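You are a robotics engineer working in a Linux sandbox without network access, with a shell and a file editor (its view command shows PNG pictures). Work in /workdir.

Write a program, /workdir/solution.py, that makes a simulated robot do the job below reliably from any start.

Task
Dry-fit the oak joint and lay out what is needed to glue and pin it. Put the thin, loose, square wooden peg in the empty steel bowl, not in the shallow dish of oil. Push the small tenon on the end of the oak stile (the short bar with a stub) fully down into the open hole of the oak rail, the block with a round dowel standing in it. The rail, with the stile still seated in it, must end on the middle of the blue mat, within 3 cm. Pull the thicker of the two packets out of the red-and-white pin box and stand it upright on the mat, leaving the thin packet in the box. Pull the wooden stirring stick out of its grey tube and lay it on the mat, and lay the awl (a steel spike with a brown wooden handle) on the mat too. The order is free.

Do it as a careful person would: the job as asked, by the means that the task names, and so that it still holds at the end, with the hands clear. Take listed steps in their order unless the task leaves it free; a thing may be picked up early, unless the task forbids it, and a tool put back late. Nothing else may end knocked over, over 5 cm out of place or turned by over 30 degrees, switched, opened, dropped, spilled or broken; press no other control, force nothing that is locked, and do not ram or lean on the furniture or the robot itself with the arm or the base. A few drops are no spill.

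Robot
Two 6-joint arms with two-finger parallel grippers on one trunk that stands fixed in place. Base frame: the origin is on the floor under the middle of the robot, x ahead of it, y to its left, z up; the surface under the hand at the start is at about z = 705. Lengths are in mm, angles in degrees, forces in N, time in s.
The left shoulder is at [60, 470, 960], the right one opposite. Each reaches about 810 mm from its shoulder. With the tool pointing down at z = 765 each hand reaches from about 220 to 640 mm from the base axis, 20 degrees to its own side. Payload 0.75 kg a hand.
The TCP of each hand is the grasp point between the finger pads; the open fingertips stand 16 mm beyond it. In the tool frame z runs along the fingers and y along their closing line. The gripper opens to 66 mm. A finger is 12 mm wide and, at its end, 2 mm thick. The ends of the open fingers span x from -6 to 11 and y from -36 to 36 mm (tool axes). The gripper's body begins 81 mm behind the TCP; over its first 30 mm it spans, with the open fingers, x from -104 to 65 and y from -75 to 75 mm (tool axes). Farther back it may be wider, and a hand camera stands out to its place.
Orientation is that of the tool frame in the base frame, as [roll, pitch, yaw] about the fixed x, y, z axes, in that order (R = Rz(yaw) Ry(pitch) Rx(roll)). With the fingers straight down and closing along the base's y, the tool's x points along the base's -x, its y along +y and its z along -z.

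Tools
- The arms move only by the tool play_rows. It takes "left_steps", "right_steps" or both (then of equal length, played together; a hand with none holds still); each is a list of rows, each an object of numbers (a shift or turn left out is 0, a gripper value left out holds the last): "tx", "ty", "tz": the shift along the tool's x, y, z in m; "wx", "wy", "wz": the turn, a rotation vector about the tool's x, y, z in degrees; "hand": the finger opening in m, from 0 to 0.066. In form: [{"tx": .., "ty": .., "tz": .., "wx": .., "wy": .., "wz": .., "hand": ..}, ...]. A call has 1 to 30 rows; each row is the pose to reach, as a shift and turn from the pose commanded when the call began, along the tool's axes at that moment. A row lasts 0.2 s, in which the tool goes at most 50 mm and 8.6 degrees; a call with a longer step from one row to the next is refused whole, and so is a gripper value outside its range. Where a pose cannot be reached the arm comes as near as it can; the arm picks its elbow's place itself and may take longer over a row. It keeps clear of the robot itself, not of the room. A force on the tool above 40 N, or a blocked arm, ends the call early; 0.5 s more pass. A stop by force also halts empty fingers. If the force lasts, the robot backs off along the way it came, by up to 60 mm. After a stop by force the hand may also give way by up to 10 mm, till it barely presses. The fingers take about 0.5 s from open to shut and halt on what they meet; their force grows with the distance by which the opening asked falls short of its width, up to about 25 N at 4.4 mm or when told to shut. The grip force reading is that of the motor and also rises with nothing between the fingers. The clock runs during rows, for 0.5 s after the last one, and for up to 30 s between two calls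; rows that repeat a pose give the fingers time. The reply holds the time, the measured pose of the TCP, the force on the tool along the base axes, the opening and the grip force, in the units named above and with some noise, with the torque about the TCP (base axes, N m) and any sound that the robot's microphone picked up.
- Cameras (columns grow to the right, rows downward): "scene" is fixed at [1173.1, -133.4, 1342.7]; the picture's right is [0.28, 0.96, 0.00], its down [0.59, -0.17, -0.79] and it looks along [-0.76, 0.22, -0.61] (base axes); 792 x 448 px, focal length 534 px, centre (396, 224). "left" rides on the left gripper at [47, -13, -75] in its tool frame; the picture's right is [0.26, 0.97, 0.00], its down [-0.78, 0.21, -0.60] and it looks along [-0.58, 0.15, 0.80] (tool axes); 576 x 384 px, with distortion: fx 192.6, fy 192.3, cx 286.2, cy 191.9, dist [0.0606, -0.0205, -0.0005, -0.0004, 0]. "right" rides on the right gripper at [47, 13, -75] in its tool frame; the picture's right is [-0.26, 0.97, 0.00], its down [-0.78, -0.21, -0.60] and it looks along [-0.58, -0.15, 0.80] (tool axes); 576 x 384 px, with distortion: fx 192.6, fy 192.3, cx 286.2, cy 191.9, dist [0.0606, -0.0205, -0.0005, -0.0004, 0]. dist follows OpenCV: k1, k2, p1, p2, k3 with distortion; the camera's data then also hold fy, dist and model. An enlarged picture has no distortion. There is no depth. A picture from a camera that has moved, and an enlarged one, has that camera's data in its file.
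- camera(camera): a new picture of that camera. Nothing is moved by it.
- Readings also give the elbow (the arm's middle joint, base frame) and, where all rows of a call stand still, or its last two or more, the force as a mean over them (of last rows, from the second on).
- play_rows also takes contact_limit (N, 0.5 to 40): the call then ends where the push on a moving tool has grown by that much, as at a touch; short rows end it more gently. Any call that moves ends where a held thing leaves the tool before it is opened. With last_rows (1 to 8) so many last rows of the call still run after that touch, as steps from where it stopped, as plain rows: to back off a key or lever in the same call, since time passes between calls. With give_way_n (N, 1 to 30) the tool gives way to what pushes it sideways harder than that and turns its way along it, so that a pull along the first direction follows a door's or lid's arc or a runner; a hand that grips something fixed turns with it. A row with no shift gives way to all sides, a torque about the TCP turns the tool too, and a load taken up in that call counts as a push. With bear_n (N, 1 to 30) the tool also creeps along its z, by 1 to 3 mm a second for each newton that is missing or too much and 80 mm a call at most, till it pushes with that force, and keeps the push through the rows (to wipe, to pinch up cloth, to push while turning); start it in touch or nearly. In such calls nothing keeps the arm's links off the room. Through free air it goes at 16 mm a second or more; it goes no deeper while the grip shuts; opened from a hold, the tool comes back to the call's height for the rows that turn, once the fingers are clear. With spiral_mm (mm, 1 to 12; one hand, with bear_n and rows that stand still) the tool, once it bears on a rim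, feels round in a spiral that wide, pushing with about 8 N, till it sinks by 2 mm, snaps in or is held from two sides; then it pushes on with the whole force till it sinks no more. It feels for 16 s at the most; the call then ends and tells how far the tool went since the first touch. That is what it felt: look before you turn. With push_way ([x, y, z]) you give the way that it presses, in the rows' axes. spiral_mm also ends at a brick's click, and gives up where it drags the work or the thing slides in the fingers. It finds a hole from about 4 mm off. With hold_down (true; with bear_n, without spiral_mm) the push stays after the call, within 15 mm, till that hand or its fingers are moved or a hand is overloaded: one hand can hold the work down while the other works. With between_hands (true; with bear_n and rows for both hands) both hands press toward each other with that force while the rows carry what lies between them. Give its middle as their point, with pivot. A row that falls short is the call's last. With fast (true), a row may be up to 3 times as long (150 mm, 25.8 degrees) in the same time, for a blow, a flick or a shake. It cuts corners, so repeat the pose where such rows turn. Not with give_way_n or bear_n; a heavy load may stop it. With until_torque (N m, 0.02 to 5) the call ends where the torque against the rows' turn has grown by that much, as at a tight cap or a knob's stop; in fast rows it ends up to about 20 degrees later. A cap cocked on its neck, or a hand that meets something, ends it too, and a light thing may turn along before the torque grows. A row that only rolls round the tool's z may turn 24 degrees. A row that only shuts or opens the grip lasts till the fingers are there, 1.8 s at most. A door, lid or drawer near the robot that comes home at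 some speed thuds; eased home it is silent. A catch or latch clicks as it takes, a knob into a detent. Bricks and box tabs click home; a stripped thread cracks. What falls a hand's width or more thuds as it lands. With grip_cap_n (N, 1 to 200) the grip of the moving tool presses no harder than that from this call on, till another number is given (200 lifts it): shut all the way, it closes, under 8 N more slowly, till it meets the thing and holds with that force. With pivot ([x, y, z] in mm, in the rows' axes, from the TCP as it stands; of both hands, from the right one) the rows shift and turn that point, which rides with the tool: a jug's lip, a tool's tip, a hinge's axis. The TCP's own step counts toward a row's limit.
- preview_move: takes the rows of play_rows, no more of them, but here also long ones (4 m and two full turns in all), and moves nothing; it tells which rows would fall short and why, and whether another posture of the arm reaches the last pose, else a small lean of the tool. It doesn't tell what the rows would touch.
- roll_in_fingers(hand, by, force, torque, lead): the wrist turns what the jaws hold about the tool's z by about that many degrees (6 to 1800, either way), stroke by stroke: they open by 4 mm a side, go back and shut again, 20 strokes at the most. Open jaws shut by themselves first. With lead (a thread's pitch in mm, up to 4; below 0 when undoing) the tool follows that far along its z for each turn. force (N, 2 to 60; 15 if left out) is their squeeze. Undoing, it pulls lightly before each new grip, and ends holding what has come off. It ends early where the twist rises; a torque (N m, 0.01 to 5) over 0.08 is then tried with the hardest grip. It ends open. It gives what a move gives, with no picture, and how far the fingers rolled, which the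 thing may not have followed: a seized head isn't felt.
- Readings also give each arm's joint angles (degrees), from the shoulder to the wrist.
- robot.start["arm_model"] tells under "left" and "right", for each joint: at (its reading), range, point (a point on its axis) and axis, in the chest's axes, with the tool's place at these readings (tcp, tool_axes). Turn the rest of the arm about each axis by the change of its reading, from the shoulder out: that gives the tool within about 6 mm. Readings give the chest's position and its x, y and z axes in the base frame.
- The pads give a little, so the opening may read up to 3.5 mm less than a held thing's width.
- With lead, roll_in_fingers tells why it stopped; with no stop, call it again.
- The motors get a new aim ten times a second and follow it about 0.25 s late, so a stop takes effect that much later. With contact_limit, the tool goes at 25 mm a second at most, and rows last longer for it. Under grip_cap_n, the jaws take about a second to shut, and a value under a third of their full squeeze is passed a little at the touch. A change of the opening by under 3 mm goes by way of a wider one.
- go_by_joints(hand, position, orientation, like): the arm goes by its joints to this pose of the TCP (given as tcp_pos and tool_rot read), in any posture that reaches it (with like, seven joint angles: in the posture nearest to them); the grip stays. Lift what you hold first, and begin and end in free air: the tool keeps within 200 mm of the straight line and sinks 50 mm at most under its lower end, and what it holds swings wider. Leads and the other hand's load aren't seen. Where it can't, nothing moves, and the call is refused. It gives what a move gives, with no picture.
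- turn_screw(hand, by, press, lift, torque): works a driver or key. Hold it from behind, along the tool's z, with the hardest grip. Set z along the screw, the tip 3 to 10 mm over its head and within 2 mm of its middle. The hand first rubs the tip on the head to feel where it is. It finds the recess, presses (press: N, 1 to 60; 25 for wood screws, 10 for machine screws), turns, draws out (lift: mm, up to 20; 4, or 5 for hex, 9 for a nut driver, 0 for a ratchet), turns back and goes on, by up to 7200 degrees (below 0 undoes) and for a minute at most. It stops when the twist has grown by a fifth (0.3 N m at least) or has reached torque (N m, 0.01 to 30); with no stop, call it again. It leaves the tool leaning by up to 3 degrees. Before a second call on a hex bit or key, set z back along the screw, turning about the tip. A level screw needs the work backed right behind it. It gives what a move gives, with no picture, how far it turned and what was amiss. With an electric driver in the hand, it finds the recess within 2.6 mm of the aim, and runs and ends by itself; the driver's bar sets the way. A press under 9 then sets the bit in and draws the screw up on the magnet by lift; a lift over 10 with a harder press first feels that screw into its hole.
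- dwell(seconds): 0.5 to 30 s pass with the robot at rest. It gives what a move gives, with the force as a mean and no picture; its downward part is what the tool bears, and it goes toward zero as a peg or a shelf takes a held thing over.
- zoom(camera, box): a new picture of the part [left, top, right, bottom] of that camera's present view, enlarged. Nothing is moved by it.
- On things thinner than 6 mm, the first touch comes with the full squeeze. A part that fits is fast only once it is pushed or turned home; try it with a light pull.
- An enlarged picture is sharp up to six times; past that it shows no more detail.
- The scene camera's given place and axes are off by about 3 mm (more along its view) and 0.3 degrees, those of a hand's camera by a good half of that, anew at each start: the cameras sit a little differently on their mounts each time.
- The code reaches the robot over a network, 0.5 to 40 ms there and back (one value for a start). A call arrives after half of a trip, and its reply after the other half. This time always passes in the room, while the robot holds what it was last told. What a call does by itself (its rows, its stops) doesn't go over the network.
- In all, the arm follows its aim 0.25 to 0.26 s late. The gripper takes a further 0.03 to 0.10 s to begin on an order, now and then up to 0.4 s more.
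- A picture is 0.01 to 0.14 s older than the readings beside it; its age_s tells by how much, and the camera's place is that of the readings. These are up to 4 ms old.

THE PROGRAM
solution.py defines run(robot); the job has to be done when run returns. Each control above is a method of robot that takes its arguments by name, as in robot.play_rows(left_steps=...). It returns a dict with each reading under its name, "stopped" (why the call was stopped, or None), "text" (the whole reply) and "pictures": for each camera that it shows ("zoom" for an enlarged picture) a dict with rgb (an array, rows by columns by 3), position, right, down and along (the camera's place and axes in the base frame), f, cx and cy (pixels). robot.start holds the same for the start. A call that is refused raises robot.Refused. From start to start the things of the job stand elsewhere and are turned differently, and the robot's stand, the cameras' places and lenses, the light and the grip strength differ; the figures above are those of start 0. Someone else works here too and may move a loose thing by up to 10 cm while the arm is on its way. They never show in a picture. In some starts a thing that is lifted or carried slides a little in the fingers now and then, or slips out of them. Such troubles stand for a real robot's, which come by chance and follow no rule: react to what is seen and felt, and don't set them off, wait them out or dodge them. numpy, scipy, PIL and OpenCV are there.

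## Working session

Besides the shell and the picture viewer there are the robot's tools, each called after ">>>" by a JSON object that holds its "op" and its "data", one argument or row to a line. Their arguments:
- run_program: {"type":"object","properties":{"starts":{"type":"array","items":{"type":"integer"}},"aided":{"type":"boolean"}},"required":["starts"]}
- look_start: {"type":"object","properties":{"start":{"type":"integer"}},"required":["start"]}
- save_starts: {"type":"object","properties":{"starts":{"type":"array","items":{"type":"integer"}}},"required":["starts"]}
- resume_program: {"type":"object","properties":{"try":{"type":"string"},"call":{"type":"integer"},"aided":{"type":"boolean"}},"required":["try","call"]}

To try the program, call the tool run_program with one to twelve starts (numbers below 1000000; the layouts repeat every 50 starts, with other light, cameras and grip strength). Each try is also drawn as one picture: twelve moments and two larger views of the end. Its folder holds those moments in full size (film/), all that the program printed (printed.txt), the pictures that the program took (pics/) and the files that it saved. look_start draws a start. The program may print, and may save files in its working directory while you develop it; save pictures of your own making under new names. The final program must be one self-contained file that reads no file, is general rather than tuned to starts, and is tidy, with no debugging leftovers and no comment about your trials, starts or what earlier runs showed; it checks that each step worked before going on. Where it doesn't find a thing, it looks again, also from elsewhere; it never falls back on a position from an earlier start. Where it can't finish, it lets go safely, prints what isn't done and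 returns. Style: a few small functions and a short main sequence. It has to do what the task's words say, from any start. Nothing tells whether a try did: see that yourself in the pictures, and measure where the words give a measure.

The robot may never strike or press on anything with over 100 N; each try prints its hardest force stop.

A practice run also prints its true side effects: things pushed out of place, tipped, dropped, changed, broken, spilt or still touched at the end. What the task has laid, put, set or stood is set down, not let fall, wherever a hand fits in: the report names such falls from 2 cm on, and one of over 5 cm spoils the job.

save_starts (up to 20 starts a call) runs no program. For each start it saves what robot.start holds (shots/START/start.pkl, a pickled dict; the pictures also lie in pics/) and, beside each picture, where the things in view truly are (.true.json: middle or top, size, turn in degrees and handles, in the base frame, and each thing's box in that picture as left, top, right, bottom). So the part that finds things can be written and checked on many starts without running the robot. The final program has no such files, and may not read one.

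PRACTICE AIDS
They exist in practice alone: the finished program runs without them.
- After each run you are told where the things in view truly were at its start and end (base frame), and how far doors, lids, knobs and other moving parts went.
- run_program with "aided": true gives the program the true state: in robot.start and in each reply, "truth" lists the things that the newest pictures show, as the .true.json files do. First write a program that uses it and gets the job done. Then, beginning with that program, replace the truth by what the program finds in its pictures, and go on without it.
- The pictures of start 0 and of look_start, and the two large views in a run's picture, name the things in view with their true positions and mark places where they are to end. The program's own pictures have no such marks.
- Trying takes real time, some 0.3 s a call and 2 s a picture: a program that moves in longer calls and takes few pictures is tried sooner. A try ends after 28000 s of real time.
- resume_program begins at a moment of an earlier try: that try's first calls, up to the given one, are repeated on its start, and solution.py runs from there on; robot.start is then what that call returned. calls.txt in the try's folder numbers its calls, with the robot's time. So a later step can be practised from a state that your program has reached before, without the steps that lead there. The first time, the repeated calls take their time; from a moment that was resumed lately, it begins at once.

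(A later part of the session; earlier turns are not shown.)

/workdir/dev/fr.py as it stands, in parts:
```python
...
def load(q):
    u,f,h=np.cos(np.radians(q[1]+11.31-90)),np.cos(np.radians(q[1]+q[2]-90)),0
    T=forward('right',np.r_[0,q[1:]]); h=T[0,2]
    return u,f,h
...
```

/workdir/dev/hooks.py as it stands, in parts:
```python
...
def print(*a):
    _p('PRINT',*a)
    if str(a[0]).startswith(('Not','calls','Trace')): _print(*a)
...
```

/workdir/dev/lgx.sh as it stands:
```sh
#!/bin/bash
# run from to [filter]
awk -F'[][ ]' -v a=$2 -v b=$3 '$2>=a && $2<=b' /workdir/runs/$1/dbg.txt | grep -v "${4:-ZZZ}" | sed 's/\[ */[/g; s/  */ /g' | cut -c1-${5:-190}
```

>>> {"op": "run_program", "data": {
  "starts": [53,57,61,62,64,69,70,72],
  "aided": true
}}

```text
start 53: the program ran to its end; ended at 618 s after 360 calls; force stops 0; side effects: none; picture: runs/019_start53/film.png
truly, at the start (base frame, mm): square oak peg middle [426.0, -144.0, 750.0], turned -86.0 degrees; steel parts dish middle [373.0, 139.0, 728.0], turned 88.0 degrees; tenoned oak stile middle [322.0, -230.0, 720.0], turned -90.0 degrees; rail mortise top [437.0, -155.0, 717.0], turned -90.0 degrees; dowelled oak rail middle [437.0, -115.0, 725.0], turned -90.0 degrees; top side of the mat top [580.0, -160.0, 709.0], turned -90.0 degrees; thick pin packet middle [578.0, 114.0, 752.0], turned -90.0 degrees; stirring stick middle [435.0, 240.0, 808.0], turned -90.0 degrees; marking awl middle [660.0, 349.0, 725.0], turned -174.0 degrees; stick holder middle [420.0, 240.0, 760.0], turned -90.0 degrees; tight dowel middle [437.0, -75.0, 761.0], slid to 0.0 (shut 0.0, open 20.0); thin pin packet middle [610.0, 75.0, 763.0], turned -90.0 degrees; panel pin box middle [590.0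, 100.0, 742.0], turned -90.0 degrees; non-slip mat middle [580.0, -160.0, 707.0], turned -90.0 degrees
truly, at the end (base frame, mm): square oak peg middle [375.0, 140.0, 717.0], turned -15.0 degrees; steel parts dish middle [374.0, 140.0, 728.0], turned 88.0 degrees; tenoned oak stile middle [562.0, -193.0, 781.0], turned 60.0 degrees; dowelled oak rail middle [582.0, -159.0, 729.0], turned -120.0 degrees; top side of the mat top [580.0, -160.0, 709.0], turned -90.0 degrees; thick pin packet middle [520.0, -61.0, 752.0], turned -165.0 degrees; stirring stick middle [612.0, -219.0, 712.0], turned -30.0 degrees; marking awl middle [651.0, -238.0, 728.0], turned -13.0 degrees; stick holder middle [420.0, 240.0, 760.0], turned -90.0 degrees
truly, parts that move: tight dowel slides from 0 (shut) to 20 (open) mm: 0 at the start, 0 to 0 on the way, 0 at the end; abrasives drawer slides from 0 (shut) to 380 (open) mm: 0 at the start, 0 to 0 on the way, 0 at the end; tapes drawer slides from 0 (shut) to 380 (open) mm: 0 at the start, 0 to 0 on the way, 0 at the end; moisture meter key slides from 0 (shut) to 2 (open) mm: -0 at the start, -0 to -0 on the way, -0 at the end; sander switch turns from -12 (shut) to 12 (open) degrees: -12 at the start, -12 to -12 on the way, -12 at the end; marking drawer slides from 0 (shut) to 380 (open) mm: 0 at the start, 0 to 0 on the way, 0 at the end
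calls 360 sim 617.7 cpu 273

start 57: the program ran to its end; ended at 661 s after 369 calls; force stops 0; side effects: none; picture: runs/019_start57/film.png
truly, at the start (base frame, mm): square oak peg middle [340.0, -150.0, 750.0], turned -86.0 degrees; steel parts dish middle [364.0, 124.0, 728.0], turned 162.0 degrees; tenoned oak stile middle [322.0, -230.0, 720.0], turned -90.0 degrees; rail mortise top [351.0, -161.0, 717.0], turned -90.0 degrees; dowelled oak rail middle [351.0, -121.0, 725.0], turned -90.0 degrees; top side of the mat top [580.0, -160.0, 709.0], turned -90.0 degrees; thick pin packet middle [578.0, 114.0, 752.0], turned -90.0 degrees; stirring stick middle [435.0, 240.0, 808.0], turned -90.0 degrees; marking awl middle [630.0, 370.0, 725.0], turned 23.0 degrees; tight dowel middle [351.0, -81.0, 761.0], slid to 0.0 (shut 0.0, open 20.0); stick holder middle [420.0, 240.0, 760.0], turned -90.0 degrees; non-slip mat middle [580.0, -160.0, 707.0], turned -90.0 degrees; thin pin packet middle [610.0, 75.0, 763.0], turned -90.0 degrees; panel pin box middle [590.0, 100.0, 742.0], turned -90.0 degrees
truly, at the end (base frame, mm): square oak peg middle [364.0, 126.0, 719.0], turned -32.0 degrees; steel parts dish middle [365.0, 125.0, 728.0], turned 162.0 degrees; tenoned oak stile middle [543.0, -168.0, 781.0], turned 105.0 degrees; rail mortise top [542.0, -169.0, 721.0], turned -165.0 degrees; dowelled oak rail middle [581.0, -159.0, 729.0], turned -165.0 degrees; top side of the mat top [580.0, -160.0, 709.0], turned -90.0 degrees; thick pin packet middle [540.0, -60.0, 752.0], turned -151.0 degrees; stirring stick middle [583.0, -249.0, 712.0], turned -60.0 degrees; marking awl middle [602.0, -288.0, 729.0], turned 105.0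 degrees; stick holder middle [420.0, 240.0, 760.0], turned -90.0 degrees
truly, parts that move: tight dowel slides from 0 (shut) to 20 (open) mm: 0 at the start, 0 to 0 on the way, 0 at the end; abrasives drawer slides from 0 (shut) to 380 (open) mm: 0 at the start, 0 to 0 on the way, 0 at the end; tapes drawer slides from 0 (shut) to 380 (open) mm: 0 at the start, 0 to 0 on the way, 0 at the end; sander switch turns from -12 (shut) to 12 (open) degrees: -12 at the start, -12 to -12 on the way, -12 at the end; moisture meter key slides from 0 (shut) to 2 (open) mm: -0 at the start, -0 to -0 on the way, -0 at the end
calls 369 sim 660.4 cpu 305

start 61: the program ran to its end; ended at 679 s after 380 calls; force stops 0; side effects: none; picture: runs/019_start61/film.png
truly, at the start (base frame, mm): square oak peg middle [373.0, -78.0, 750.0], turned -86.0 degrees; steel parts dish middle [352.0, 103.0, 728.0], turned 174.0 degrees; tenoned oak stile middle [322.0, -230.0, 720.0], turned -90.0 degrees; rail mortise top [384.0, -89.0, 717.0], turned -90.0 degrees; dowelled oak rail middle [384.0, -49.0, 725.0], turned -90.0 degrees; top side of the mat top [580.0, -160.0, 709.0], turned -90.0 degrees; thick pin packet middle [578.0, 114.0, 752.0], turned -90.0 degrees; stirring stick middle [435.0, 240.0, 808.0], turned -90.0 degrees; marking awl middle [573.0, 223.0, 725.0], turned -77.0 degrees; tight dowel middle [384.0, -9.0, 761.0], slid to 0.0 (shut 0.0, open 20.0); stick holder middle [420.0, 240.0, 760.0], turned -90.0 degrees; thin pin packet middle [610.0, 75.0, 763.0], turned -90.0 degrees; panel pin box middle [590.0, 100.0, 742.0], turned -90.0 degrees; non-slip mat middle [580.0, -160.0, 707.0], turned -90.0 degrees
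truly, at the end (base frame, mm): square oak peg middle [352.0, 102.0, 717.0], turned 16.0 degrees; steel parts dish middle [352.0, 102.0, 728.0], turned 174.0 degrees; tenoned oak stile middle [564.0, -192.0, 781.0], turned 60.0 degrees; rail mortise top [564.0, -193.0, 721.0], turned -120.0 degrees; dowelled oak rail middle [584.0, -159.0, 729.0], turned -120.0 degrees; thick pin packet middle [530.0, -61.0, 752.0], turned -150.0 degrees; stirring stick middle [506.0, -200.0, 712.0], turned 0.0 degrees; marking awl middle [601.0, -288.0, 729.0], turned -89.0 degrees; stick holder middle [420.0, 240.0, 760.0], turned -90.0 degrees
truly, parts that move: tight dowel slides from 0 (shut) to 20 (open) mm: 0 at the start, 0 to 0 on the way, 0 at the end; abrasives drawer slides from 0 (shut) to 380 (open) mm: 0 at the start, 0 to 0 on the way, 0 at the end; tapes drawer slides from 0 (shut) to 380 (open) mm: 0 at the start, 0 to 0 on the way, 0 at the end; sander switch turns from -12 (shut) to 12 (open) degrees: -12 at the start, -12 to -12 on the way, -12 at the end; moisture meter key slides from 0 (shut) to 2 (open) mm: -0 at the start, -0 to -0 on the way, -0 at the end
calls 380 sim 678.9 cpu 332

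start 62: the program ran to its end; ended at 757 s after 376 calls; force stops 1, the hardest at 40 N; side effects: loose tenon was dropped, not set down; picture: runs/019_start62/film.png
truly, at the start (base frame, mm): square oak peg middle [269.0, -86.0, 750.0], turned -86.0 degrees; steel parts dish middle [433.0, 162.0, 728.0], turned -168.0 degrees; tenoned oak stile middle [322.0, -180.0, 720.0], turned -90.0 degrees; rail mortise top [280.0, -97.0, 717.0], turned -90.0 degrees; dowelled oak rail middle [280.0, -57.0, 725.0], turned -90.0 degrees; top side of the mat top [580.0, -110.0, 709.0], turned -90.0 degrees; thick pin packet middle [578.0, 164.0, 752.0], turned -90.0 degrees; stirring stick middle [435.0, 290.0, 808.0], turned -90.0 degrees; marking awl middle [636.0, 394.0, 725.0], turned -7.0 degrees; tight dowel middle [280.0, -17.0, 761.0], slid to 0.0 (shut 0.0, open 20.0); stick holder middle [420.0, 290.0, 760.0], turned -90.0 degrees; thin pin packet middle [610.0, 125.0, 763.0], turned -90.0 degrees; panel pin box middle [590.0, 150.0, 742.0], turned -90.0 degrees
truly, at the end (base frame, mm): square oak peg middle [161.0, -82.0, 51.0], turned -100.0 degrees; steel parts dish middle [433.0, 162.0, 728.0], turned -168.0 degrees; tenoned oak stile middle [544.0, -120.0, 781.0], turned 105.0 degrees; rail mortise top [543.0, -120.0, 721.0], turned -165.0 degrees; dowelled oak rail middle [582.0, -110.0, 729.0], turned -165.0 degrees; thick pin packet middle [540.0, -9.0, 752.0], turned -135.0 degrees; stirring stick middle [580.0, -201.0, 712.0], turned -60.0 degrees; marking awl middle [603.0, -239.0, 729.0], turned 104.0 degrees; stick holder middle [421.0, 290.0, 760.0], turned -90.0 degrees
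truly, parts that move: tight dowel slides from 0 (shut) to 20 (open) mm: 0 at the start, 0 to 0 on the way, 0 at the end; sander switch turns from -12 (shut) to 12 (open) degrees: -12 at the start, -12 to -12 on the way, -12 at the end; moisture meter key slides from 0 (shut) to 2 (open) mm: -0 at the start, -0 to -0 on the way, -0 at the end; abrasives drawer slides from 0 (shut) to 380 (open) mm: 0 at the start, 0 to 0 on the way, 0 at the end; tapes drawer slides from 0 (shut) to 380 (open) mm: 0 at the start, 0 to 0 on the way, 0 at the end; marking drawer slides from 0 (shut) to 380 (open) mm: 0 at the start, 0 to 0 on the way, 0 at the end
Not done: peg
calls 376 sim 698.7 cpu 441

start 64: the program ran to its end; ended at 615 s after 335 calls; force stops 0; side effects: none; picture: runs/019_start64/film.png
truly, at the start (base frame, mm): square oak peg middle [360.0, -51.0, 750.0], turned -86.0 degrees; steel parts dish middle [359.0, 148.0, 728.0], turned 69.0 degrees; tenoned oak stile middle [322.0, -180.0, 720.0], turned -90.0 degrees; rail mortise top [371.0, -62.0, 717.0], turned -90.0 degrees; dowelled oak rail middle [371.0, -22.0, 725.0], turned -90.0 degrees; top side of the mat top [580.0, -110.0, 709.0], turned -90.0 degrees; thick pin packet middle [578.0, 164.0, 752.0], turned -90.0 degrees; stirring stick middle [435.0, 290.0, 808.0], turned -90.0 degrees; marking awl middle [574.0, 247.0, 725.0], turned -97.0 degrees; tight dowel middle [371.0, 18.0, 761.0], slid to 0.0 (shut 0.0, open 20.0); stick holder middle [420.0, 290.0, 760.0], turned -90.0 degrees; non-slip mat middle [580.0, -110.0, 707.0], turned -90.0 degrees; thin pin packet middle [610.0, 125.0, 763.0], turned -90.0 degrees; panel pin box middle [590.0, 150.0, 742.0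], turned -90.0 degrees; abrasives drawer middle [454.0, -213.0, 551.0], slid to 0.0 (shut 0.0, open 380.0)
truly, at the end (base frame, mm): square oak peg middle [360.0, 147.0, 717.0], turned 75.0 degrees; steel parts dish middle [360.0, 147.0, 728.0], turned 69.0 degrees; tenoned oak stile middle [562.0, -145.0, 781.0], turned 150.0 degrees; rail mortise top [561.0, -145.0, 721.0], turned -120.0 degrees; dowelled oak rail middle [581.0, -111.0, 729.0], turned -120.0 degrees; top side of the mat top [580.0, -110.0, 709.0], turned -90.0 degrees; thick pin packet middle [529.0, -11.0, 752.0], turned -165.0 degrees; stirring stick middle [613.0, -170.0, 712.0], turned -30.0 degrees; marking awl middle [511.0, -190.0, 728.0], turned 17.0 degrees; stick holder middle [420.0, 290.0, 760.0], turned -90.0 degrees
truly, parts that move: tight dowel slides from 0 (shut) to 20 (open) mm: 0 at the start, 0 to 0 on the way, 0 at the end; abrasives drawer slides from 0 (shut) to 380 (open) mm: 0 at the start, 0 to 0 on the way, 0 at the end; tapes drawer slides from 0 (shut) to 380 (open) mm: 0 at the start, 0 to 0 on the way, 0 at the end; sander switch turns from -12 (shut) to 12 (open) degrees: -12 at the start, -12 to -12 on the way, -12 at the end
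calls 335 sim 614.4 cpu 292

start 69: the program ran to its end; ended at 559 s after 309 calls; force stops 0; side effects: none; picture: runs/019_start69/film.png
truly, at the start (base frame, mm): square oak peg middle [416.0, -143.0, 750.0], turned -86.0 degrees; steel parts dish middle [371.0, 128.0, 728.0], turned -97.0 degrees; tenoned oak stile middle [322.0, -230.0, 720.0], turned -90.0 degrees; rail mortise top [427.0, -154.0, 717.0], turned -90.0 degrees; dowelled oak rail middle [427.0, -114.0, 725.0], turned -90.0 degrees; top side of the mat top [580.0, -160.0, 709.0], turned -90.0 degrees; thick pin packet middle [578.0, 114.0, 752.0], turned -90.0 degrees; stirring stick middle [435.0, 240.0, 808.0], turned -90.0 degrees; marking awl middle [596.0, 210.0, 725.0], turned 81.0 degrees; stick holder middle [420.0, 240.0, 760.0], turned -90.0 degrees; tight dowel middle [427.0, -74.0, 761.0], slid to 0.0 (shut 0.0, open 20.0); thin pin packet middle [610.0, 75.0, 763.0], turned -90.0 degrees; panel pin box middle [590.0, 100.0, 742.0], turned -90.0 degrees; non-slip mat middle [580.0, -160.0, 707.0], turned -90.0 degrees
truly, at the end (base frame, mm): square oak peg middle [372.0, 126.0, 719.0], turned -29.0 degrees; steel parts dish middle [370.0, 126.0, 728.0], turned -97.0 degrees; tenoned oak stile middle [543.0, -162.0, 781.0], turned -180.0 degrees; rail mortise top [541.0, -162.0, 721.0], turned -180.0 degrees; dowelled oak rail middle [581.0, -162.0, 729.0], turned -180.0 degrees; top side of the mat top [581.0, -161.0, 709.0], turned -90.0 degrees; thick pin packet middle [552.0, -61.0, 752.0], turned -135.0 degrees; stirring stick middle [579.0, -281.0, 712.0], turned -75.0 degrees; marking awl middle [561.0, -240.0, 729.0], turned -74.0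 degrees; stick holder middle [420.0, 240.0, 760.0], turned -90.0 degrees
truly, parts that move: tight dowel slides from 0 (shut) to 20 (open) mm: 0 at the start, 0 to 0 on the way, 0 at the end; abrasives drawer slides from 0 (shut) to 380 (open) mm: 0 at the start, 0 to 0 on the way, 0 at the end; tapes drawer slides from 0 (shut) to 380 (open) mm: 0 at the start, 0 to 0 on the way, 0 at the end; sander switch turns from -12 (shut) to 12 (open) degrees: -12 at the start, -12 to -12 on the way, -12 at the end
calls 309 sim 558.4 cpu 276

start 70: the program ran to its end; ended at 577 s after 310 calls; force stops 0; side effects: none; picture: runs/019_start70/film.png
truly, at the start (base frame, mm): square oak peg middle [431.0, -151.0, 750.0], turned -86.0 degrees; steel parts dish middle [419.0, 90.0, 728.0], turned 174.0 degrees; tenoned oak stile middle [322.0, -230.0, 720.0], turned -90.0 degrees; rail mortise top [442.0, -162.0, 717.0], turned -90.0 degrees; dowelled oak rail middle [442.0, -122.0, 725.0], turned -90.0 degrees; top side of the mat top [580.0, -160.0, 709.0], turned -90.0 degrees; thick pin packet middle [578.0, 114.0, 752.0], turned -90.0 degrees; stirring stick middle [435.0, 240.0, 808.0], turned -90.0 degrees; marking awl middle [634.0, 304.0, 725.0], turned 158.0 degrees; stick holder middle [420.0, 240.0, 760.0], turned -90.0 degrees; tight dowel middle [442.0, -82.0, 761.0], slid to 0.0 (shut 0.0, open 20.0); thin pin packet middle [610.0, 75.0, 763.0], turned -90.0 degrees; panel pin box middle [590.0, 100.0, 742.0], turned -90.0 degrees; non-slip mat middle [580.0, -160.0, 707.0], turned -90.0 degrees; glue brush middle [670.0, -460.0, 713.0], turned 8.0 degrees
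truly, at the end (base frame, mm): square oak peg middle [421.0, 91.0, 717.0], turned -30.0 degrees; steel parts dish middle [419.0, 91.0, 728.0], turned 175.0 degrees; tenoned oak stile middle [560.0, -194.0, 781.0], turned 59.0 degrees; rail mortise top [559.0, -195.0, 721.0], turned -121.0 degrees; dowelled oak rail middle [580.0, -161.0, 729.0], turned -121.0 degrees; top side of the mat top [578.0, -162.0, 709.0], turned -91.0 degrees; thick pin packet middle [520.0, -60.0, 752.0], turned -166.0 degrees; stirring stick middle [608.0, -222.0, 712.0], turned -30.0 degrees; marking awl middle [516.0, -238.0, 729.0], turned 14.0 degrees; stick holder middle [420.0, 240.0, 760.0], turned -90.0 degrees
truly, parts that move: tight dowel slides from 0 (shut) to 20 (open) mm: 0 at the start, 0 to 0 on the way, 0 at the end; abrasives drawer slides from 0 (shut) to 380 (open) mm: 0 at the start, 0 to 0 on the way, 0 at the end; sander switch turns from -12 (shut) to 12 (open) degrees: -12 at the start, -12 to -12 on the way, -12 at the end; tapes drawer slides from 0 (shut) to 380 (open) mm: 0 at the start, 0 to 0 on the way, 0 at the end; moisture meter key slides from 0 (shut) to 2 (open) mm: -0 at the start, -0 to -0 on the way, -0 at the end
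calls 310 sim 576.6 cpu 279

start 72: the program ran to its end; ended at 854 s after 476 calls; force stops 10, the hardest at 40 N; side effects: none; picture: runs/019_start72/film.png
truly, at the start (base frame, mm): square oak peg middle [484.0, -170.0, 750.0], turned -86.0 degrees; steel parts dish middle [377.0, 132.0, 728.0], turned -131.0 degrees; tenoned oak stile middle [372.0, -180.0, 720.0], turned -90.0 degrees; rail mortise top [495.0, -181.0, 717.0], turned -90.0 degrees; dowelled oak rail middle [495.0, -141.0, 725.0], turned -90.0 degrees; top side of the mat top [630.0, -110.0, 709.0], turned -90.0 degrees; thick pin packet middle [628.0, 164.0, 752.0], turned -90.0 degrees; stirring stick middle [485.0, 290.0, 808.0], turned -90.0 degrees; marking awl middle [692.0, 321.0, 725.0], turned -132.0 degrees; stick holder middle [470.0, 290.0, 760.0], turned -90.0 degrees; tight dowel middle [495.0, -101.0, 761.0], slid to 0.0 (shut 0.0, open 20.0); thin pin packet middle [660.0, 125.0, 763.0], turned -90.0 degrees; panel pin box middle [640.0, 150.0, 742.0], turned -90.0 degrees; non-slip mat middle [630.0, -110.0, 707.0], turned -90.0 degrees
truly, at the end (base frame, mm): square oak peg middle [377.0, 132.0, 719.0], turned -31.0 degrees; steel parts dish middle [377.0, 131.0, 728.0], turned -132.0 degrees; tenoned oak stile middle [418.0, -301.0, 720.0], turned 30.0 degrees; rail mortise top [545.0, -238.0, 722.0], turned -27.0 degrees; dowelled oak rail middle [509.0, -220.0, 728.0], turned -27.0 degrees; top side of the mat top [630.0, -110.0, 709.0], turned -90.0 degrees; thick pin packet middle [590.0, -13.0, 752.0], turned -135.0 degrees; stirring stick middle [631.0, -88.0, 712.0], turned 135.0 degrees; marking awl middle [672.0, -185.0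, 728.0], turned -43.0 degrees; stick holder middle [470.0, 290.0, 760.0], turned -90.0 degrees; panel pin box middle [636.0, 154.0, 742.0], turned -90.0 degrees; thin pin packet middle [656.0, 129.0, 763.0], turned -90.0 degrees; tight dowel middle [471.0, -202.0, 763.0], slid to 0.0 (shut 0.0, open 20.0); non-slip mat middle [630.0, -110.0, 707.0], turned -90.0 degrees
truly, parts that move: tight dowel slides from 0 (shut) to 20 (open) mm: 0 at the start, 0 to 0 on the way, 0 at the end; abrasives drawer slides from 0 (shut) to 380 (open) mm: 0 at the start, 0 to 0 on the way, 0 at the end; tapes drawer slides from 0 (shut) to 380 (open) mm: 0 at the start, 0 to 0 on the way, 0 at the end; sander switch turns from -12 (shut) to 12 (open) degrees: -12 at the start, -12 to -12 on the way, -12 at the end; moisture meter key slides from 0 (shut) to 2 (open) mm: -0 at the start, -0 to -0 on the way, -0 at the end; marking drawer slides from 0 (shut) to 380 (open) mm: 0 at the start, 0 to 0 on the way, 0 at the end
Traceback (most recent call last):
  File "solution.py", line 1578, in run
    try: _run(_R)
         ~~~~^^^^
  File "solution.py", line 1488, in run
    worker.bring(name)
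    ~~~~~~~~~~~~^^^^^^
  File "solution.py", line 1475, in bring
    if not self.done(name) and self.setbacks[name] < limit and not self.attempt(self.move, name):
                                                                   ~~~~~~~~~~~~^^^^^^^^^^^^^^^^^
  File "solution.py", line 1456, in attempt
    step(*arguments)
    ~~~~^^^^^^^^^^^^
  File "solution.py", line 1469, in move
    (self.set_down if self.world.holder(name) else self.pick_up)(name)
    ~~~~~~~~~~~~~~~~~~~~~~~~~~~~~~~~~~~~~~~~~~~~~~~~~~~~~~~~~~~~^^^^^^
  File "solution.py", line 1312, in pick_up
    side, hold, width, grace = choose_grip(world, name, self.setbacks[name])
                               ~~~~~~~~~~~^^^^^^^^^^^^^^^^^^^^^^^^^^^^^^^^^^
  File "solution.py", line 1572, in choose_grip
    def choose_grip(w,n,k): _snap(w,'g'+n); return _cg(w,n,k)
                                                   ~~~^^^^^^^
  File "solution.py", line 1534, in new
    t=_time.process_time(); r=old(*a,**k); after(r,_time.process_time()-t,*a,**k); return r
                              ~~~^^^^^^^^
  File "solution.py", line 1203, in choose_grip
    ends, plans = targets(world, name), []
                  ~~~~~~~^^^^^^^^^^^^^
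  File "solution.py", line 1129, in goals
    return poses, costs + 0.3 * norm((poses - top)[:, :2, 3], axis=1) + seating_cost(world, poses)
                                                                        ~~~~~~~~~~~~^^^^^^^^^^^^^^
  File "solution.py", line 1113, in seating_cost
    seats = posture_cost(world, side, chain(rails, SEATS, holds[some]), 40, -3).reshape(len(rails), -1, len(picks))
ValueError: cannot reshape array of size 0 into shape (0,newaxis,40)

calls 476 sim 853.8 cpu 390
```

```bash
cd /workdir/dev; grep "PRINT" ../runs/019*/dbg.txt | grep -v "calls\|isn't to be" | cut -c9-230; ./lgx.sh 019_start62 18 45 ZZZ 230
```

```text
019_start57/dbg.txt:[59 124s] PRINT the rail has moved
019_start57/dbg.txt:[161 295s] PRINT the left arm was stopped: stopped in row 9 (left hand): the held thing left the tool; the commanded pose is now the measured one
019_start57/dbg.txt:[182 334s] PRINT the left arm was stopped: stopped in row 11 (left hand): the held thing left the tool; the commanded pose is now the measured one
019_start61/dbg.txt:[38 101s] PRINT the fingers missed the peg
019_start61/dbg.txt:[56 126s] PRINT the fingers missed the peg
019_start61/dbg.txt:[69 150s] PRINT the peg has moved
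019_start62/dbg.txt:[21 92s] PRINT no arm can take the peg
019_start62/dbg.txt:[21 92s] PRINT no arm can take the peg
019_start62/dbg.txt:[27 110s] PRINT no arm can take the peg
019_start62/dbg.txt:[27 110s] PRINT no arm can take the peg
019_start62/dbg.txt:[81 214s] PRINT the right arm was stopped: stopped in row 4 (right hand): the force on the tool passed its limit at 40 N (the readings are from after the stop); the commanded pose is now the measured on
019_start62/dbg.txt:[352 699s] PRINT no arm can take the peg
019_start62/dbg.txt:[352 699s] PRINT no arm can take the peg
019_start62/dbg.txt:[356 699s] PRINT no arm can take the peg
019_start62/dbg.txt:[356 699s] PRINT no arm can take the peg
019_start62/dbg.txt:[364 699s] PRINT no arm can take the peg
019_start62/dbg.txt:[364 699s] PRINT no arm can take the peg
019_start62/dbg.txt:[368 699s] PRINT no arm can take the peg
019_start62/dbg.txt:[368 699s] PRINT no arm can take the peg
019_start62/dbg.txt:[376 699s] PRINT Not done: peg
019_start72/dbg.txt:[38 98s] PRINT the fingers missed the peg
019_start72/dbg.txt:[55 123s] PRINT the fingers missed the peg
019_start72/dbg.txt:[82 171s] PRINT the fingers missed the peg
019_start72/dbg.txt:[100 197s] PRINT the fingers missed the peg
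019_start72/dbg.txt:[210 374s] PRINT the right arm was stopped: stopped in row 4 (right hand): the force on the tool passed its limit at 40 N (the readings are from after the stop); the commanded pose is now the measured o
019_start72/dbg.txt:[212 376s] PRINT the right arm was stopped: stopped in row 3 (right hand): the force on the tool passed its limit at 40 N (the readings are from after the stop); the commanded pose is now the measured o
019_start72/dbg.txt:[215 379s] PRINT the right arm was stopped: stopped in row 2 (right hand): the force on the tool passed its limit at 40 N (the readings are from after the stop); the commanded pose is now the measured o
019_start72/dbg.txt:[218 383s] PRINT the right arm was stopped: stopped in row 2 (right hand): the force on the tool passed its limit at 40 N (the readings are from after the stop); the commanded pose is now the measured o
019_start72/dbg.txt:[221 386s] PRINT the right arm was stopped: stopped in row 2 (right hand): the force on the tool passed its limit at 40 N (the readings are from after the stop); the commanded pose is now the measured o
019_start72/dbg.txt:[224 389s] PRINT the right arm was stopped: stopped in row 2 (right hand): the force on the tool passed its limit at 40 N (the readings are from after the stop); the commanded pose is now the measured o
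019_start72/dbg.txt:[227 392s] PRINT the right arm was stopped: stopped in row 2 (right hand): the force on the tool passed its limit at 40 N (the readings are from after the stop); the commanded pose is now the measured o
019_start72/dbg.txt:[229 394s] PRINT the right arm was stopped: stopped in row 3 (right hand): the force on the tool passed its limit at 40 N (the readings are from after the stop); the commanded pose is now the measured o
019_start72/dbg.txt:[232 398s] PRINT the right arm was stopped: stopped in row 2 (right hand): the force on the tool passed its limit at 40 N (the readings are from after the stop); the commanded pose is now the measured o
019_start72/dbg.txt:[234 400s] PRINT the right arm was stopped: stopped in row 3 (right hand): the force on the tool passed its limit at 40 N (the readings are from after the stop); the commanded pose is now the measured o
019_start72/dbg.txt:[253 432s] PRINT the left arm was stopped: stopped in row 11 (left hand): the held thing left the tool; the commanded pose is now the measured one
019_start72/dbg.txt:[476 854s] PRINT Traceback (most recent call last):
[18 69s] ALIGN left [-1.1 -2.8 1.1 0.3 2.1 2.2] 0.22->0.72 0.8s
[18 69s] look 17 left f193 2.4s mat:0.70/0.42[-3.7 4. -0. ] bowl:0.86/1.00[-4.6 4.8 0. ] box:0.72/0.60[-3.8 5. 0.4] thin :0.70/0.61[-3.1 5.1 -0.1] packe:0.78/0.58[-3.5 4.9 -0. ] tube:0.67/0.89[-4. 5.4 0. ] stick:0.55/0.28[-3.9 4.7
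[18 69s] look 18 left f395 2.4s mat:0.88/0.17[-3.7 4. -0. ] bowl:0.95/1.00[-4.6 4.8 0. ] box:0.86/0.58[-3.8 5. 0.4] thin :0.74/0.27[-3.1 5.1 -0.1] packe:0.83/0.35[-3.5 4.9 -0. ] tube:0.75/0.92[-4. 5.4 0. ] stick:0.52/0.42[-3.9 4.7
[18 69s] best rail 0.31 [821.4 391.1 725. ] 1 7.5s [541.4 448.1 0. ]
[18 69s] best awl 0.79 [627.6 402. 720.1] 88 4.9s [-8.4 8. -0.9]
[18 69s] best peg 0.10 [427.9 178. 720. ] 128 1.4s [158.9 264. -30. ]
[18 69s] best peg 0.73 [265.2 -73.5 710. ] 4 3.1s [-3.8 12.5 -40. ]
[19 92s] travel left miss [-0.5 0.5 0.2] [-0.1 0.1 -0.1] at [539.5 290.5 1000.2] lead [-0.1 -0. -1.2 0. 0.4 0. ] F [-25.3, 9.2, -8.3] 
[21 92s] look 20 left f193 1.8s mat:0.96/0.29[-4.1 4.4 -0. ] bowl:0.50/0.15[-5.6 4.5 -0. ] box:0.67/0.58[-5.1 5.4 0.5] thin :0.69/0.34[-4.5 5.5 -0. ] packe:0.82/0.45[-4.8 4.8 0.1] awl:0.60/0.90[-5.6 7.6 -0.9]
[21 92s] look 21 left f395 1.8s box:0.74/0.66[-5.1 5.4 0.5] thin :0.62/0.27[-4.5 5.5 -0. ] packe:0.75/0.52[-4.8 4.8 0.1] awl:0.67/0.96[-5.6 7.6 -0.9]
[21 92s] best rail 0.53 [275.5 -82.8 725. ] 90 8.8s [-4.5 -25.8 0. ]
[21 92s] PRINT no arm can take the peg
[21 92s] PRINT no arm can take the peg
[22 109s] travel left miss [-0.1 -0.6 0.1] [-0.2 0.1 0.1] at [299.9 469.4 1040.1] lead [-0.2 -1.3 0.2 -0. -0.3 -0.4] F [13.7, -1.8, 6.0] 
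[27 110s] look 24 scene f1108 4.9s mat:0.97/0.71[-4. 4.4 -0. ] box:0.72/0.15
[27 110s] look 25 scene f1219 4.9s mat:0.97/0.37[-4. 4.4 -0. ] bowl:0.89/0.63[-5.4 4.2 -0. ] box:0.84/0.79 thin :0.76/0.53 packe:0.75/0.38[-4.7 4.9 0.1] tube:0.86/0.81[-5.5 5. 0.1] stick:0.69/0.38[-5.5 4.4 -0.8] awl:0.65/1.00[-5.6
[27 110s] look 26 scene f972 4.9s mat:0.96/0.68[-4. 4.4 -0. ] bowl:0.89/0.63[-5.4 4.2 -0. ] box:0.85/0.67
[27 110s] look 27 scene f1333 4.9s mat:0.95/0.29[-4. 4.4 -0. ] bowl:0.91/0.64[-5.4 4.2 -0. ] box:0.84/0.79 thin :0.74/0.53 packe:0.71/0.38[-4.7 4.9 0.1] tube:0.88/0.81[-5.5 5. 0.1] stick:0.54/0.52[-5.5 4.4 -0.8] awl:0.65/1.00[-5.6
[27 110s] best stick 0.63 [429.5 295.6 807.2] -176 0.9s [-5.5 5.6 -0.8]
[27 110s] track stick 0.62/0.89 [429.5 294.4 807.2] [-5.5 4.4 -0.8] 1.4s
[27 110s] PRINT no arm can take the peg
[27 110s] PRINT no arm can take the peg
[31 110s] look 28 scene f1108 4.9s mat:0.97/0.71[-4. 4.4 -0. ] bowl:0.70/0.17[-5.4 4.1 -0.1] box:0.73/0.15
[31 110s] look 29 scene f1219 4.9s mat:0.97/0.37[-4. 4.4 -0. ] bowl:0.88/0.64[-5.4 4.1 -0.1] box:0.84/0.78 thin :0.75/0.53 packe:0.75/0.38[-4.7 4.9 0.1] tube:0.85/0.81[-5.5 5.1 0.1] stick:0.67/0.38[-5.5 4.5 -0.8] awl:0.65/1.00[-5.
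[31 110s] look 30 scene f972 4.9s mat:0.96/0.68[-4. 4.4 -0. ] bowl:0.88/0.63[-5.4 4.1 -0.1] box:0.84/0.67
[31 110s] look 31 scene f1333 4.9s mat:0.95/0.29[-4. 4.4 -0. ] bowl:0.89/0.64[-5.4 4.1 -0.1] box:0.84/0.79 thin :0.73/0.53 packe:0.73/0.38[-4.7 4.9 0.1] tube:0.90/0.81[-5.5 5.1 0.1] stick:0.54/0.51[-5.5 4.5 -0.8] awl:0.65/1.00[-5.
[31 110s] best stick 0.62 [429.6 295.7 807.2] -179 0.9s [-5.4 5.7 -0.8]
[31 110s] track stick 0.61/0.89 [429.5 294.5 807.2] [-5.5 4.5 -0.8] 1.4s
[31 110s] GRIP rail right w 60 grace 0 [275.5 -82.5 740.9] lean 23 toward 90 x -90 q [55.5 33.5 113.9 43.1 17. -76.6] site [0.2 0. 15.9] 0.6s
[33 138s] travel right miss [-0.3 -0.4 -0.2] [-0. -0.3 0.1] at [275.1 -104. 791.5] lead [0. 0. 0.3 1.1 -0.4 -1.1] F [2.6, 2.2, 5.8] 
[36 138s] ALIGN right [-0. 0. 0. 0. 0. -0.] 0.52->0.52 1.2s
[36 138s] ALIGN right [0. 0. -0. 0. -0. -0.] 0.53->0.53 1.2s
[36 138s] look 34 right f193 5.6s mat:0.92/0.16[-4. 3.7 -0. ] bowl:0.35/0.52[-5.6 3.4 -0.1] stile:0.84/0.21[-3.8 3.3 -0. ] peg:0.00/0.15[-3.8 12.5 -40. ] rail:0.54/0.78[-4.5 -24.5 0. ]
[36 138s] look 35 scene f1719 5.6s mat:0.91/0.24[-4. 3.7 -0. ] stile:0.89/0.91[-3.8 3.3 -0. ] peg:0.00/0.18[-3.8 12.5 -40. ] rail:0.51/0.34[-4.5 -24.5 0. ]
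[36 138s] look 36 right f201 5.6s mat:0.94/0.18[-4. 3.7 -0. ] bowl:0.44/0.45[-5.6 3.4 -0.1] stile:0.77/0.28[-3.8 3.3 -0. ] rail:0.50/0.80[-4.5 -24.5 0. ]
[36 138s] track rail 0.54/1.85 [275.5 -81.5 725. ] [-4.5 -24.5 0. ] 0.4s
[37 147s] slide right miss [0.5 1.8 4. ] [0.2 0.4 0.3] at [276.1 -90.2 770.8] lead [0.3 0.4 -0.6 0.6 -1. -0.3] F [-9.3, -13.7, 16.2] 
[39 147s] ALIGN right [-1.3 -2.6 -1.9 0.4 0.1 -0.2] 0.50->0.51 0.8s
[39 147s] look 38 scene f1719 3.1s mat:0.91/0.25[-4. 3.7 -0. ] stile:0.89/0.92[-3.8 3.2 -0. ] peg:0.00/0.19[-3.8 10.5 -44. ] rail:0.59/0.34[-5. -25.3 0. ]
[39 147s] look 39 right f182 3.1s mat:0.90/0.15[-4. 3.7 -0. ] bowl:0.64/0.35[-5.6 3.5 -0.1] stile:0.13/0.17[-3.8 3.2 -0. ] rail:0.47/0.78[-5. -25.3 0. ]
[39 147s] track rail 0.54/1.10 [276. -81.3 725. ] [-5. -25.3 0. ] 0.3s
[42 154s] settle right miss [0.1 -0. 0.4] [-0. 0.1 -0.1] at [276.1 -91.8 767.2] lead [-0.1 -2.1 -0. -0.1 0.4 -0. ] F [5.1, 10.3, -8.8] 
[43 156s] slide right miss [1.9 0.9 0.1] [-0.2 0.5 -0.1] at [277.9 -80.2 741. ] lead [0.4 -0.1 -0.8 -1.5 -0. 1.5] F [-4.0, -8.4, 8.3] 
[44 156s] settle right miss [0.8 -0.2 -0.8] [-0.3 -0.5 0.1] at [276.8 -81.3 740.1] lead [0.3 -1.1 -0.5 0.7 0.2 -0.7] F [-2.7, -7.6, 0.2] 
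[45 158s] fingers 0 -> 59.5
```

View /workdir/runs/019_start62/film.png

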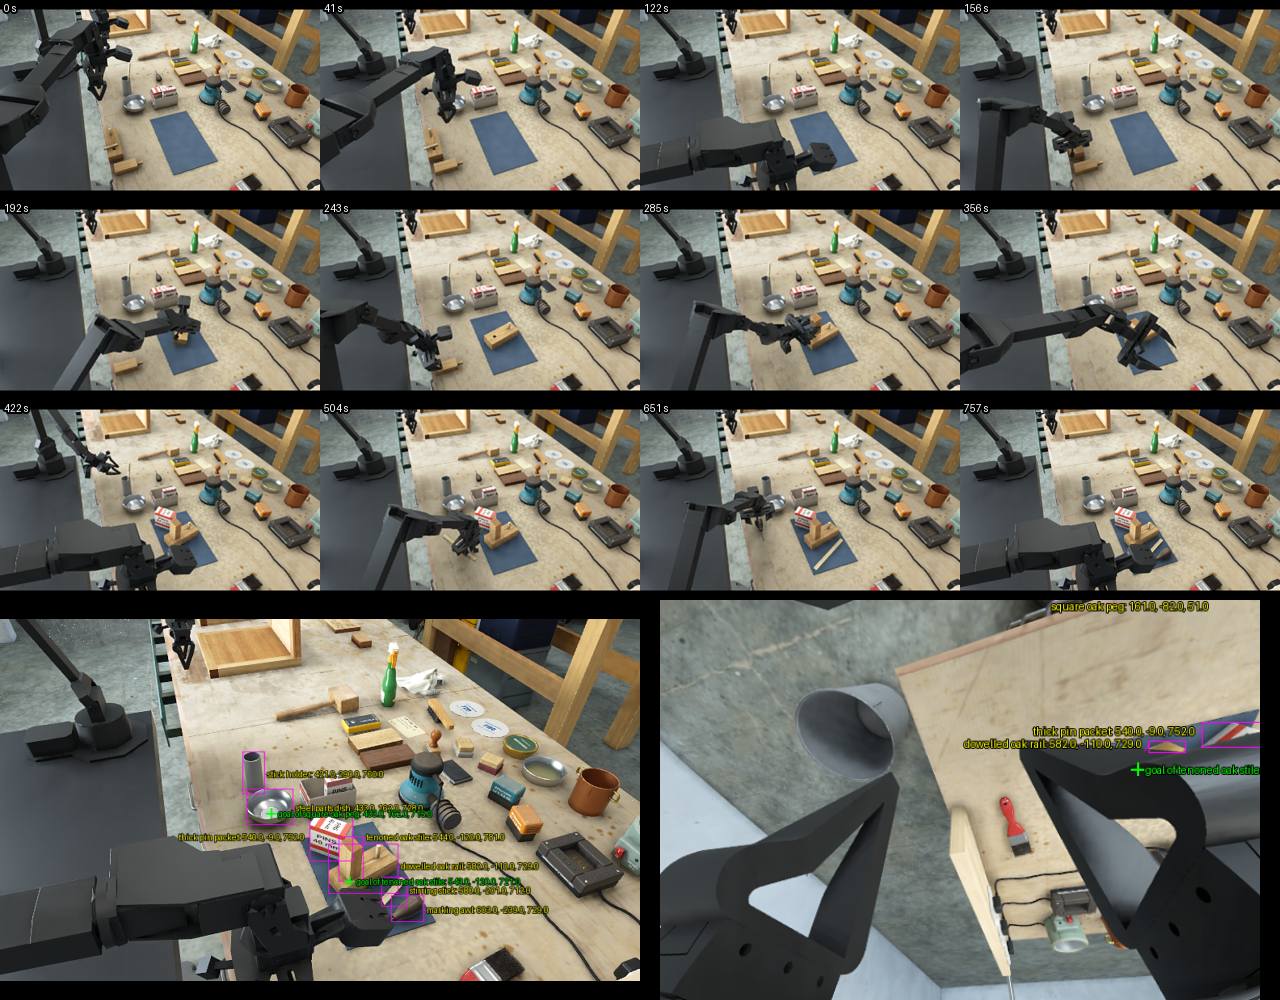

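```bash
cd /workdir/dev; ls ../shots | xargs; cat > d26.py <<'EOF'
import pickle,glob,numpy as np
np.set_printoptions(precision=2,suppress=True)
rows=[]
for f in glob.glob('/workdir/shots/*/start.pkl'):
    s=pickle.load(open(f,'rb')); p=s['pictures']['scene']; n=int(f.split('/')[-2])
    a=np.array(p['along']); rows.append((round(np.degrees(np.arctan2(-a[1],-a[0]))),n,np.round(p['position']).astype(int).tolist(),round(np.degrees(np.arcsin(-a[2]))),round(p['f'])))
for r in sorted(rows): print(*r)
EOF
python3 d26.py
```

```text
0 1 10 100 101 102 103 104 105 106 107 108 109 11 110 111 112 113 114 115 116 117 12 13 14 15 16 17 18 19 2 20 21 22 23 24 25 26 27 28 29 3 30 31 32 33 34 35 36 37 38 39 4 5 6 66 67 7 8 9
-90 3 [338, -504, 1654] 57 441
-82 100 [426, -687, 1495] 46 473
-77 36 [482, -631, 1550] 52 461
-59 12 [626, -436, 1636] 61 448
-58 7 [1002, -810, 2213] 56 615
-58 110 [671, -480, 1595] 57 419
-58 116 [679, -459, 1606] 59 440
-57 101 [704, -497, 1581] 58 443
-55 37 [665, -553, 1602] 57 401
-51 66 [794, -444, 1584] 57 457
-51 67 [727, -320, 1601] 63 469
-48 2 [844, -380, 1637] 61 453
-48 25 [834, -463, 1533] 56 476
-45 5 [797, -389, 1624] 62 437
-45 113 [927, -629, 1825] 56 615
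-43 23 [817, -402, 1601] 57 420
-42 108 [874, -418, 1533] 53 443
-41 17 [826, -367, 1517] 55 479
-41 21 [929, -434, 1526] 53 454
-39 112 [823, -257, 1645] 63 474
-37 18 [977, -243, 1562] 57 471
-37 29 [929, -350, 1550] 55 489
-36 28 [847, -318, 1624] 60 457
-35 30 [931, -356, 1545] 53 469
-34 106 [1000, -392, 1466] 48 440
-31 8 [862, -226, 1627] 60 442
-31 22 [1000, -175, 1561] 57 474
-29 4 [1159, -387, 1818] 54 615
-27 16 [1179, -303, 1854] 56 615
-27 20 [944, -140, 1603] 60 492
-27 35 [1123, -274, 1431] 45 491
-25 15 [967, -198, 1488] 49 462
-25 33 [1222, -303, 1861] 54 615
-19 104 [1051, -159, 1519] 51 486
-18 39 [954, -94, 1562] 54 478
-18 115 [855, -79, 1592] 58 444
-16 0 [1173, -133, 1343] 38 534
-16 34 [930, -60, 1622] 59 481
-14 111 [1227, -202, 1774] 50 615
-12 26 [1199, -192, 1823] 52 615
-9 13 [1233, -152, 1773] 50 615
-7 102 [1824, -112, 1836] 37 615
-6 32 [1823, -72, 1740] 33 615
-4 9 [1495, 24, 1534] 34 615
-4 14 [936, 0, 1580] 56 530
0 109 [1457, 88, 1576] 36 615
4 38 [1158, 59, 1366] 36 594
5 27 [1471, 134, 1561] 35 615
5 107 [1507, 136, 1535] 32 615
8 10 [1178, 145, 1919] 55 615
8 117 [1412, 144, 1479] 32 615
10 31 [1111, 135, 1444] 39 611
19 114 [956, 172, 1541] 50 488
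68 11 [684, 644, 1385] 39 568
68 103 [761, 730, 1919] 57 574
75 19 [612, 712, 1316] 33 588
76 6 [635, 913, 1699] 42 615
84 105 [510, 676, 1448] 44 562
85 24 [507, 861, 1378] 36 522
93 1 [410, 789, 1339] 35 597
```

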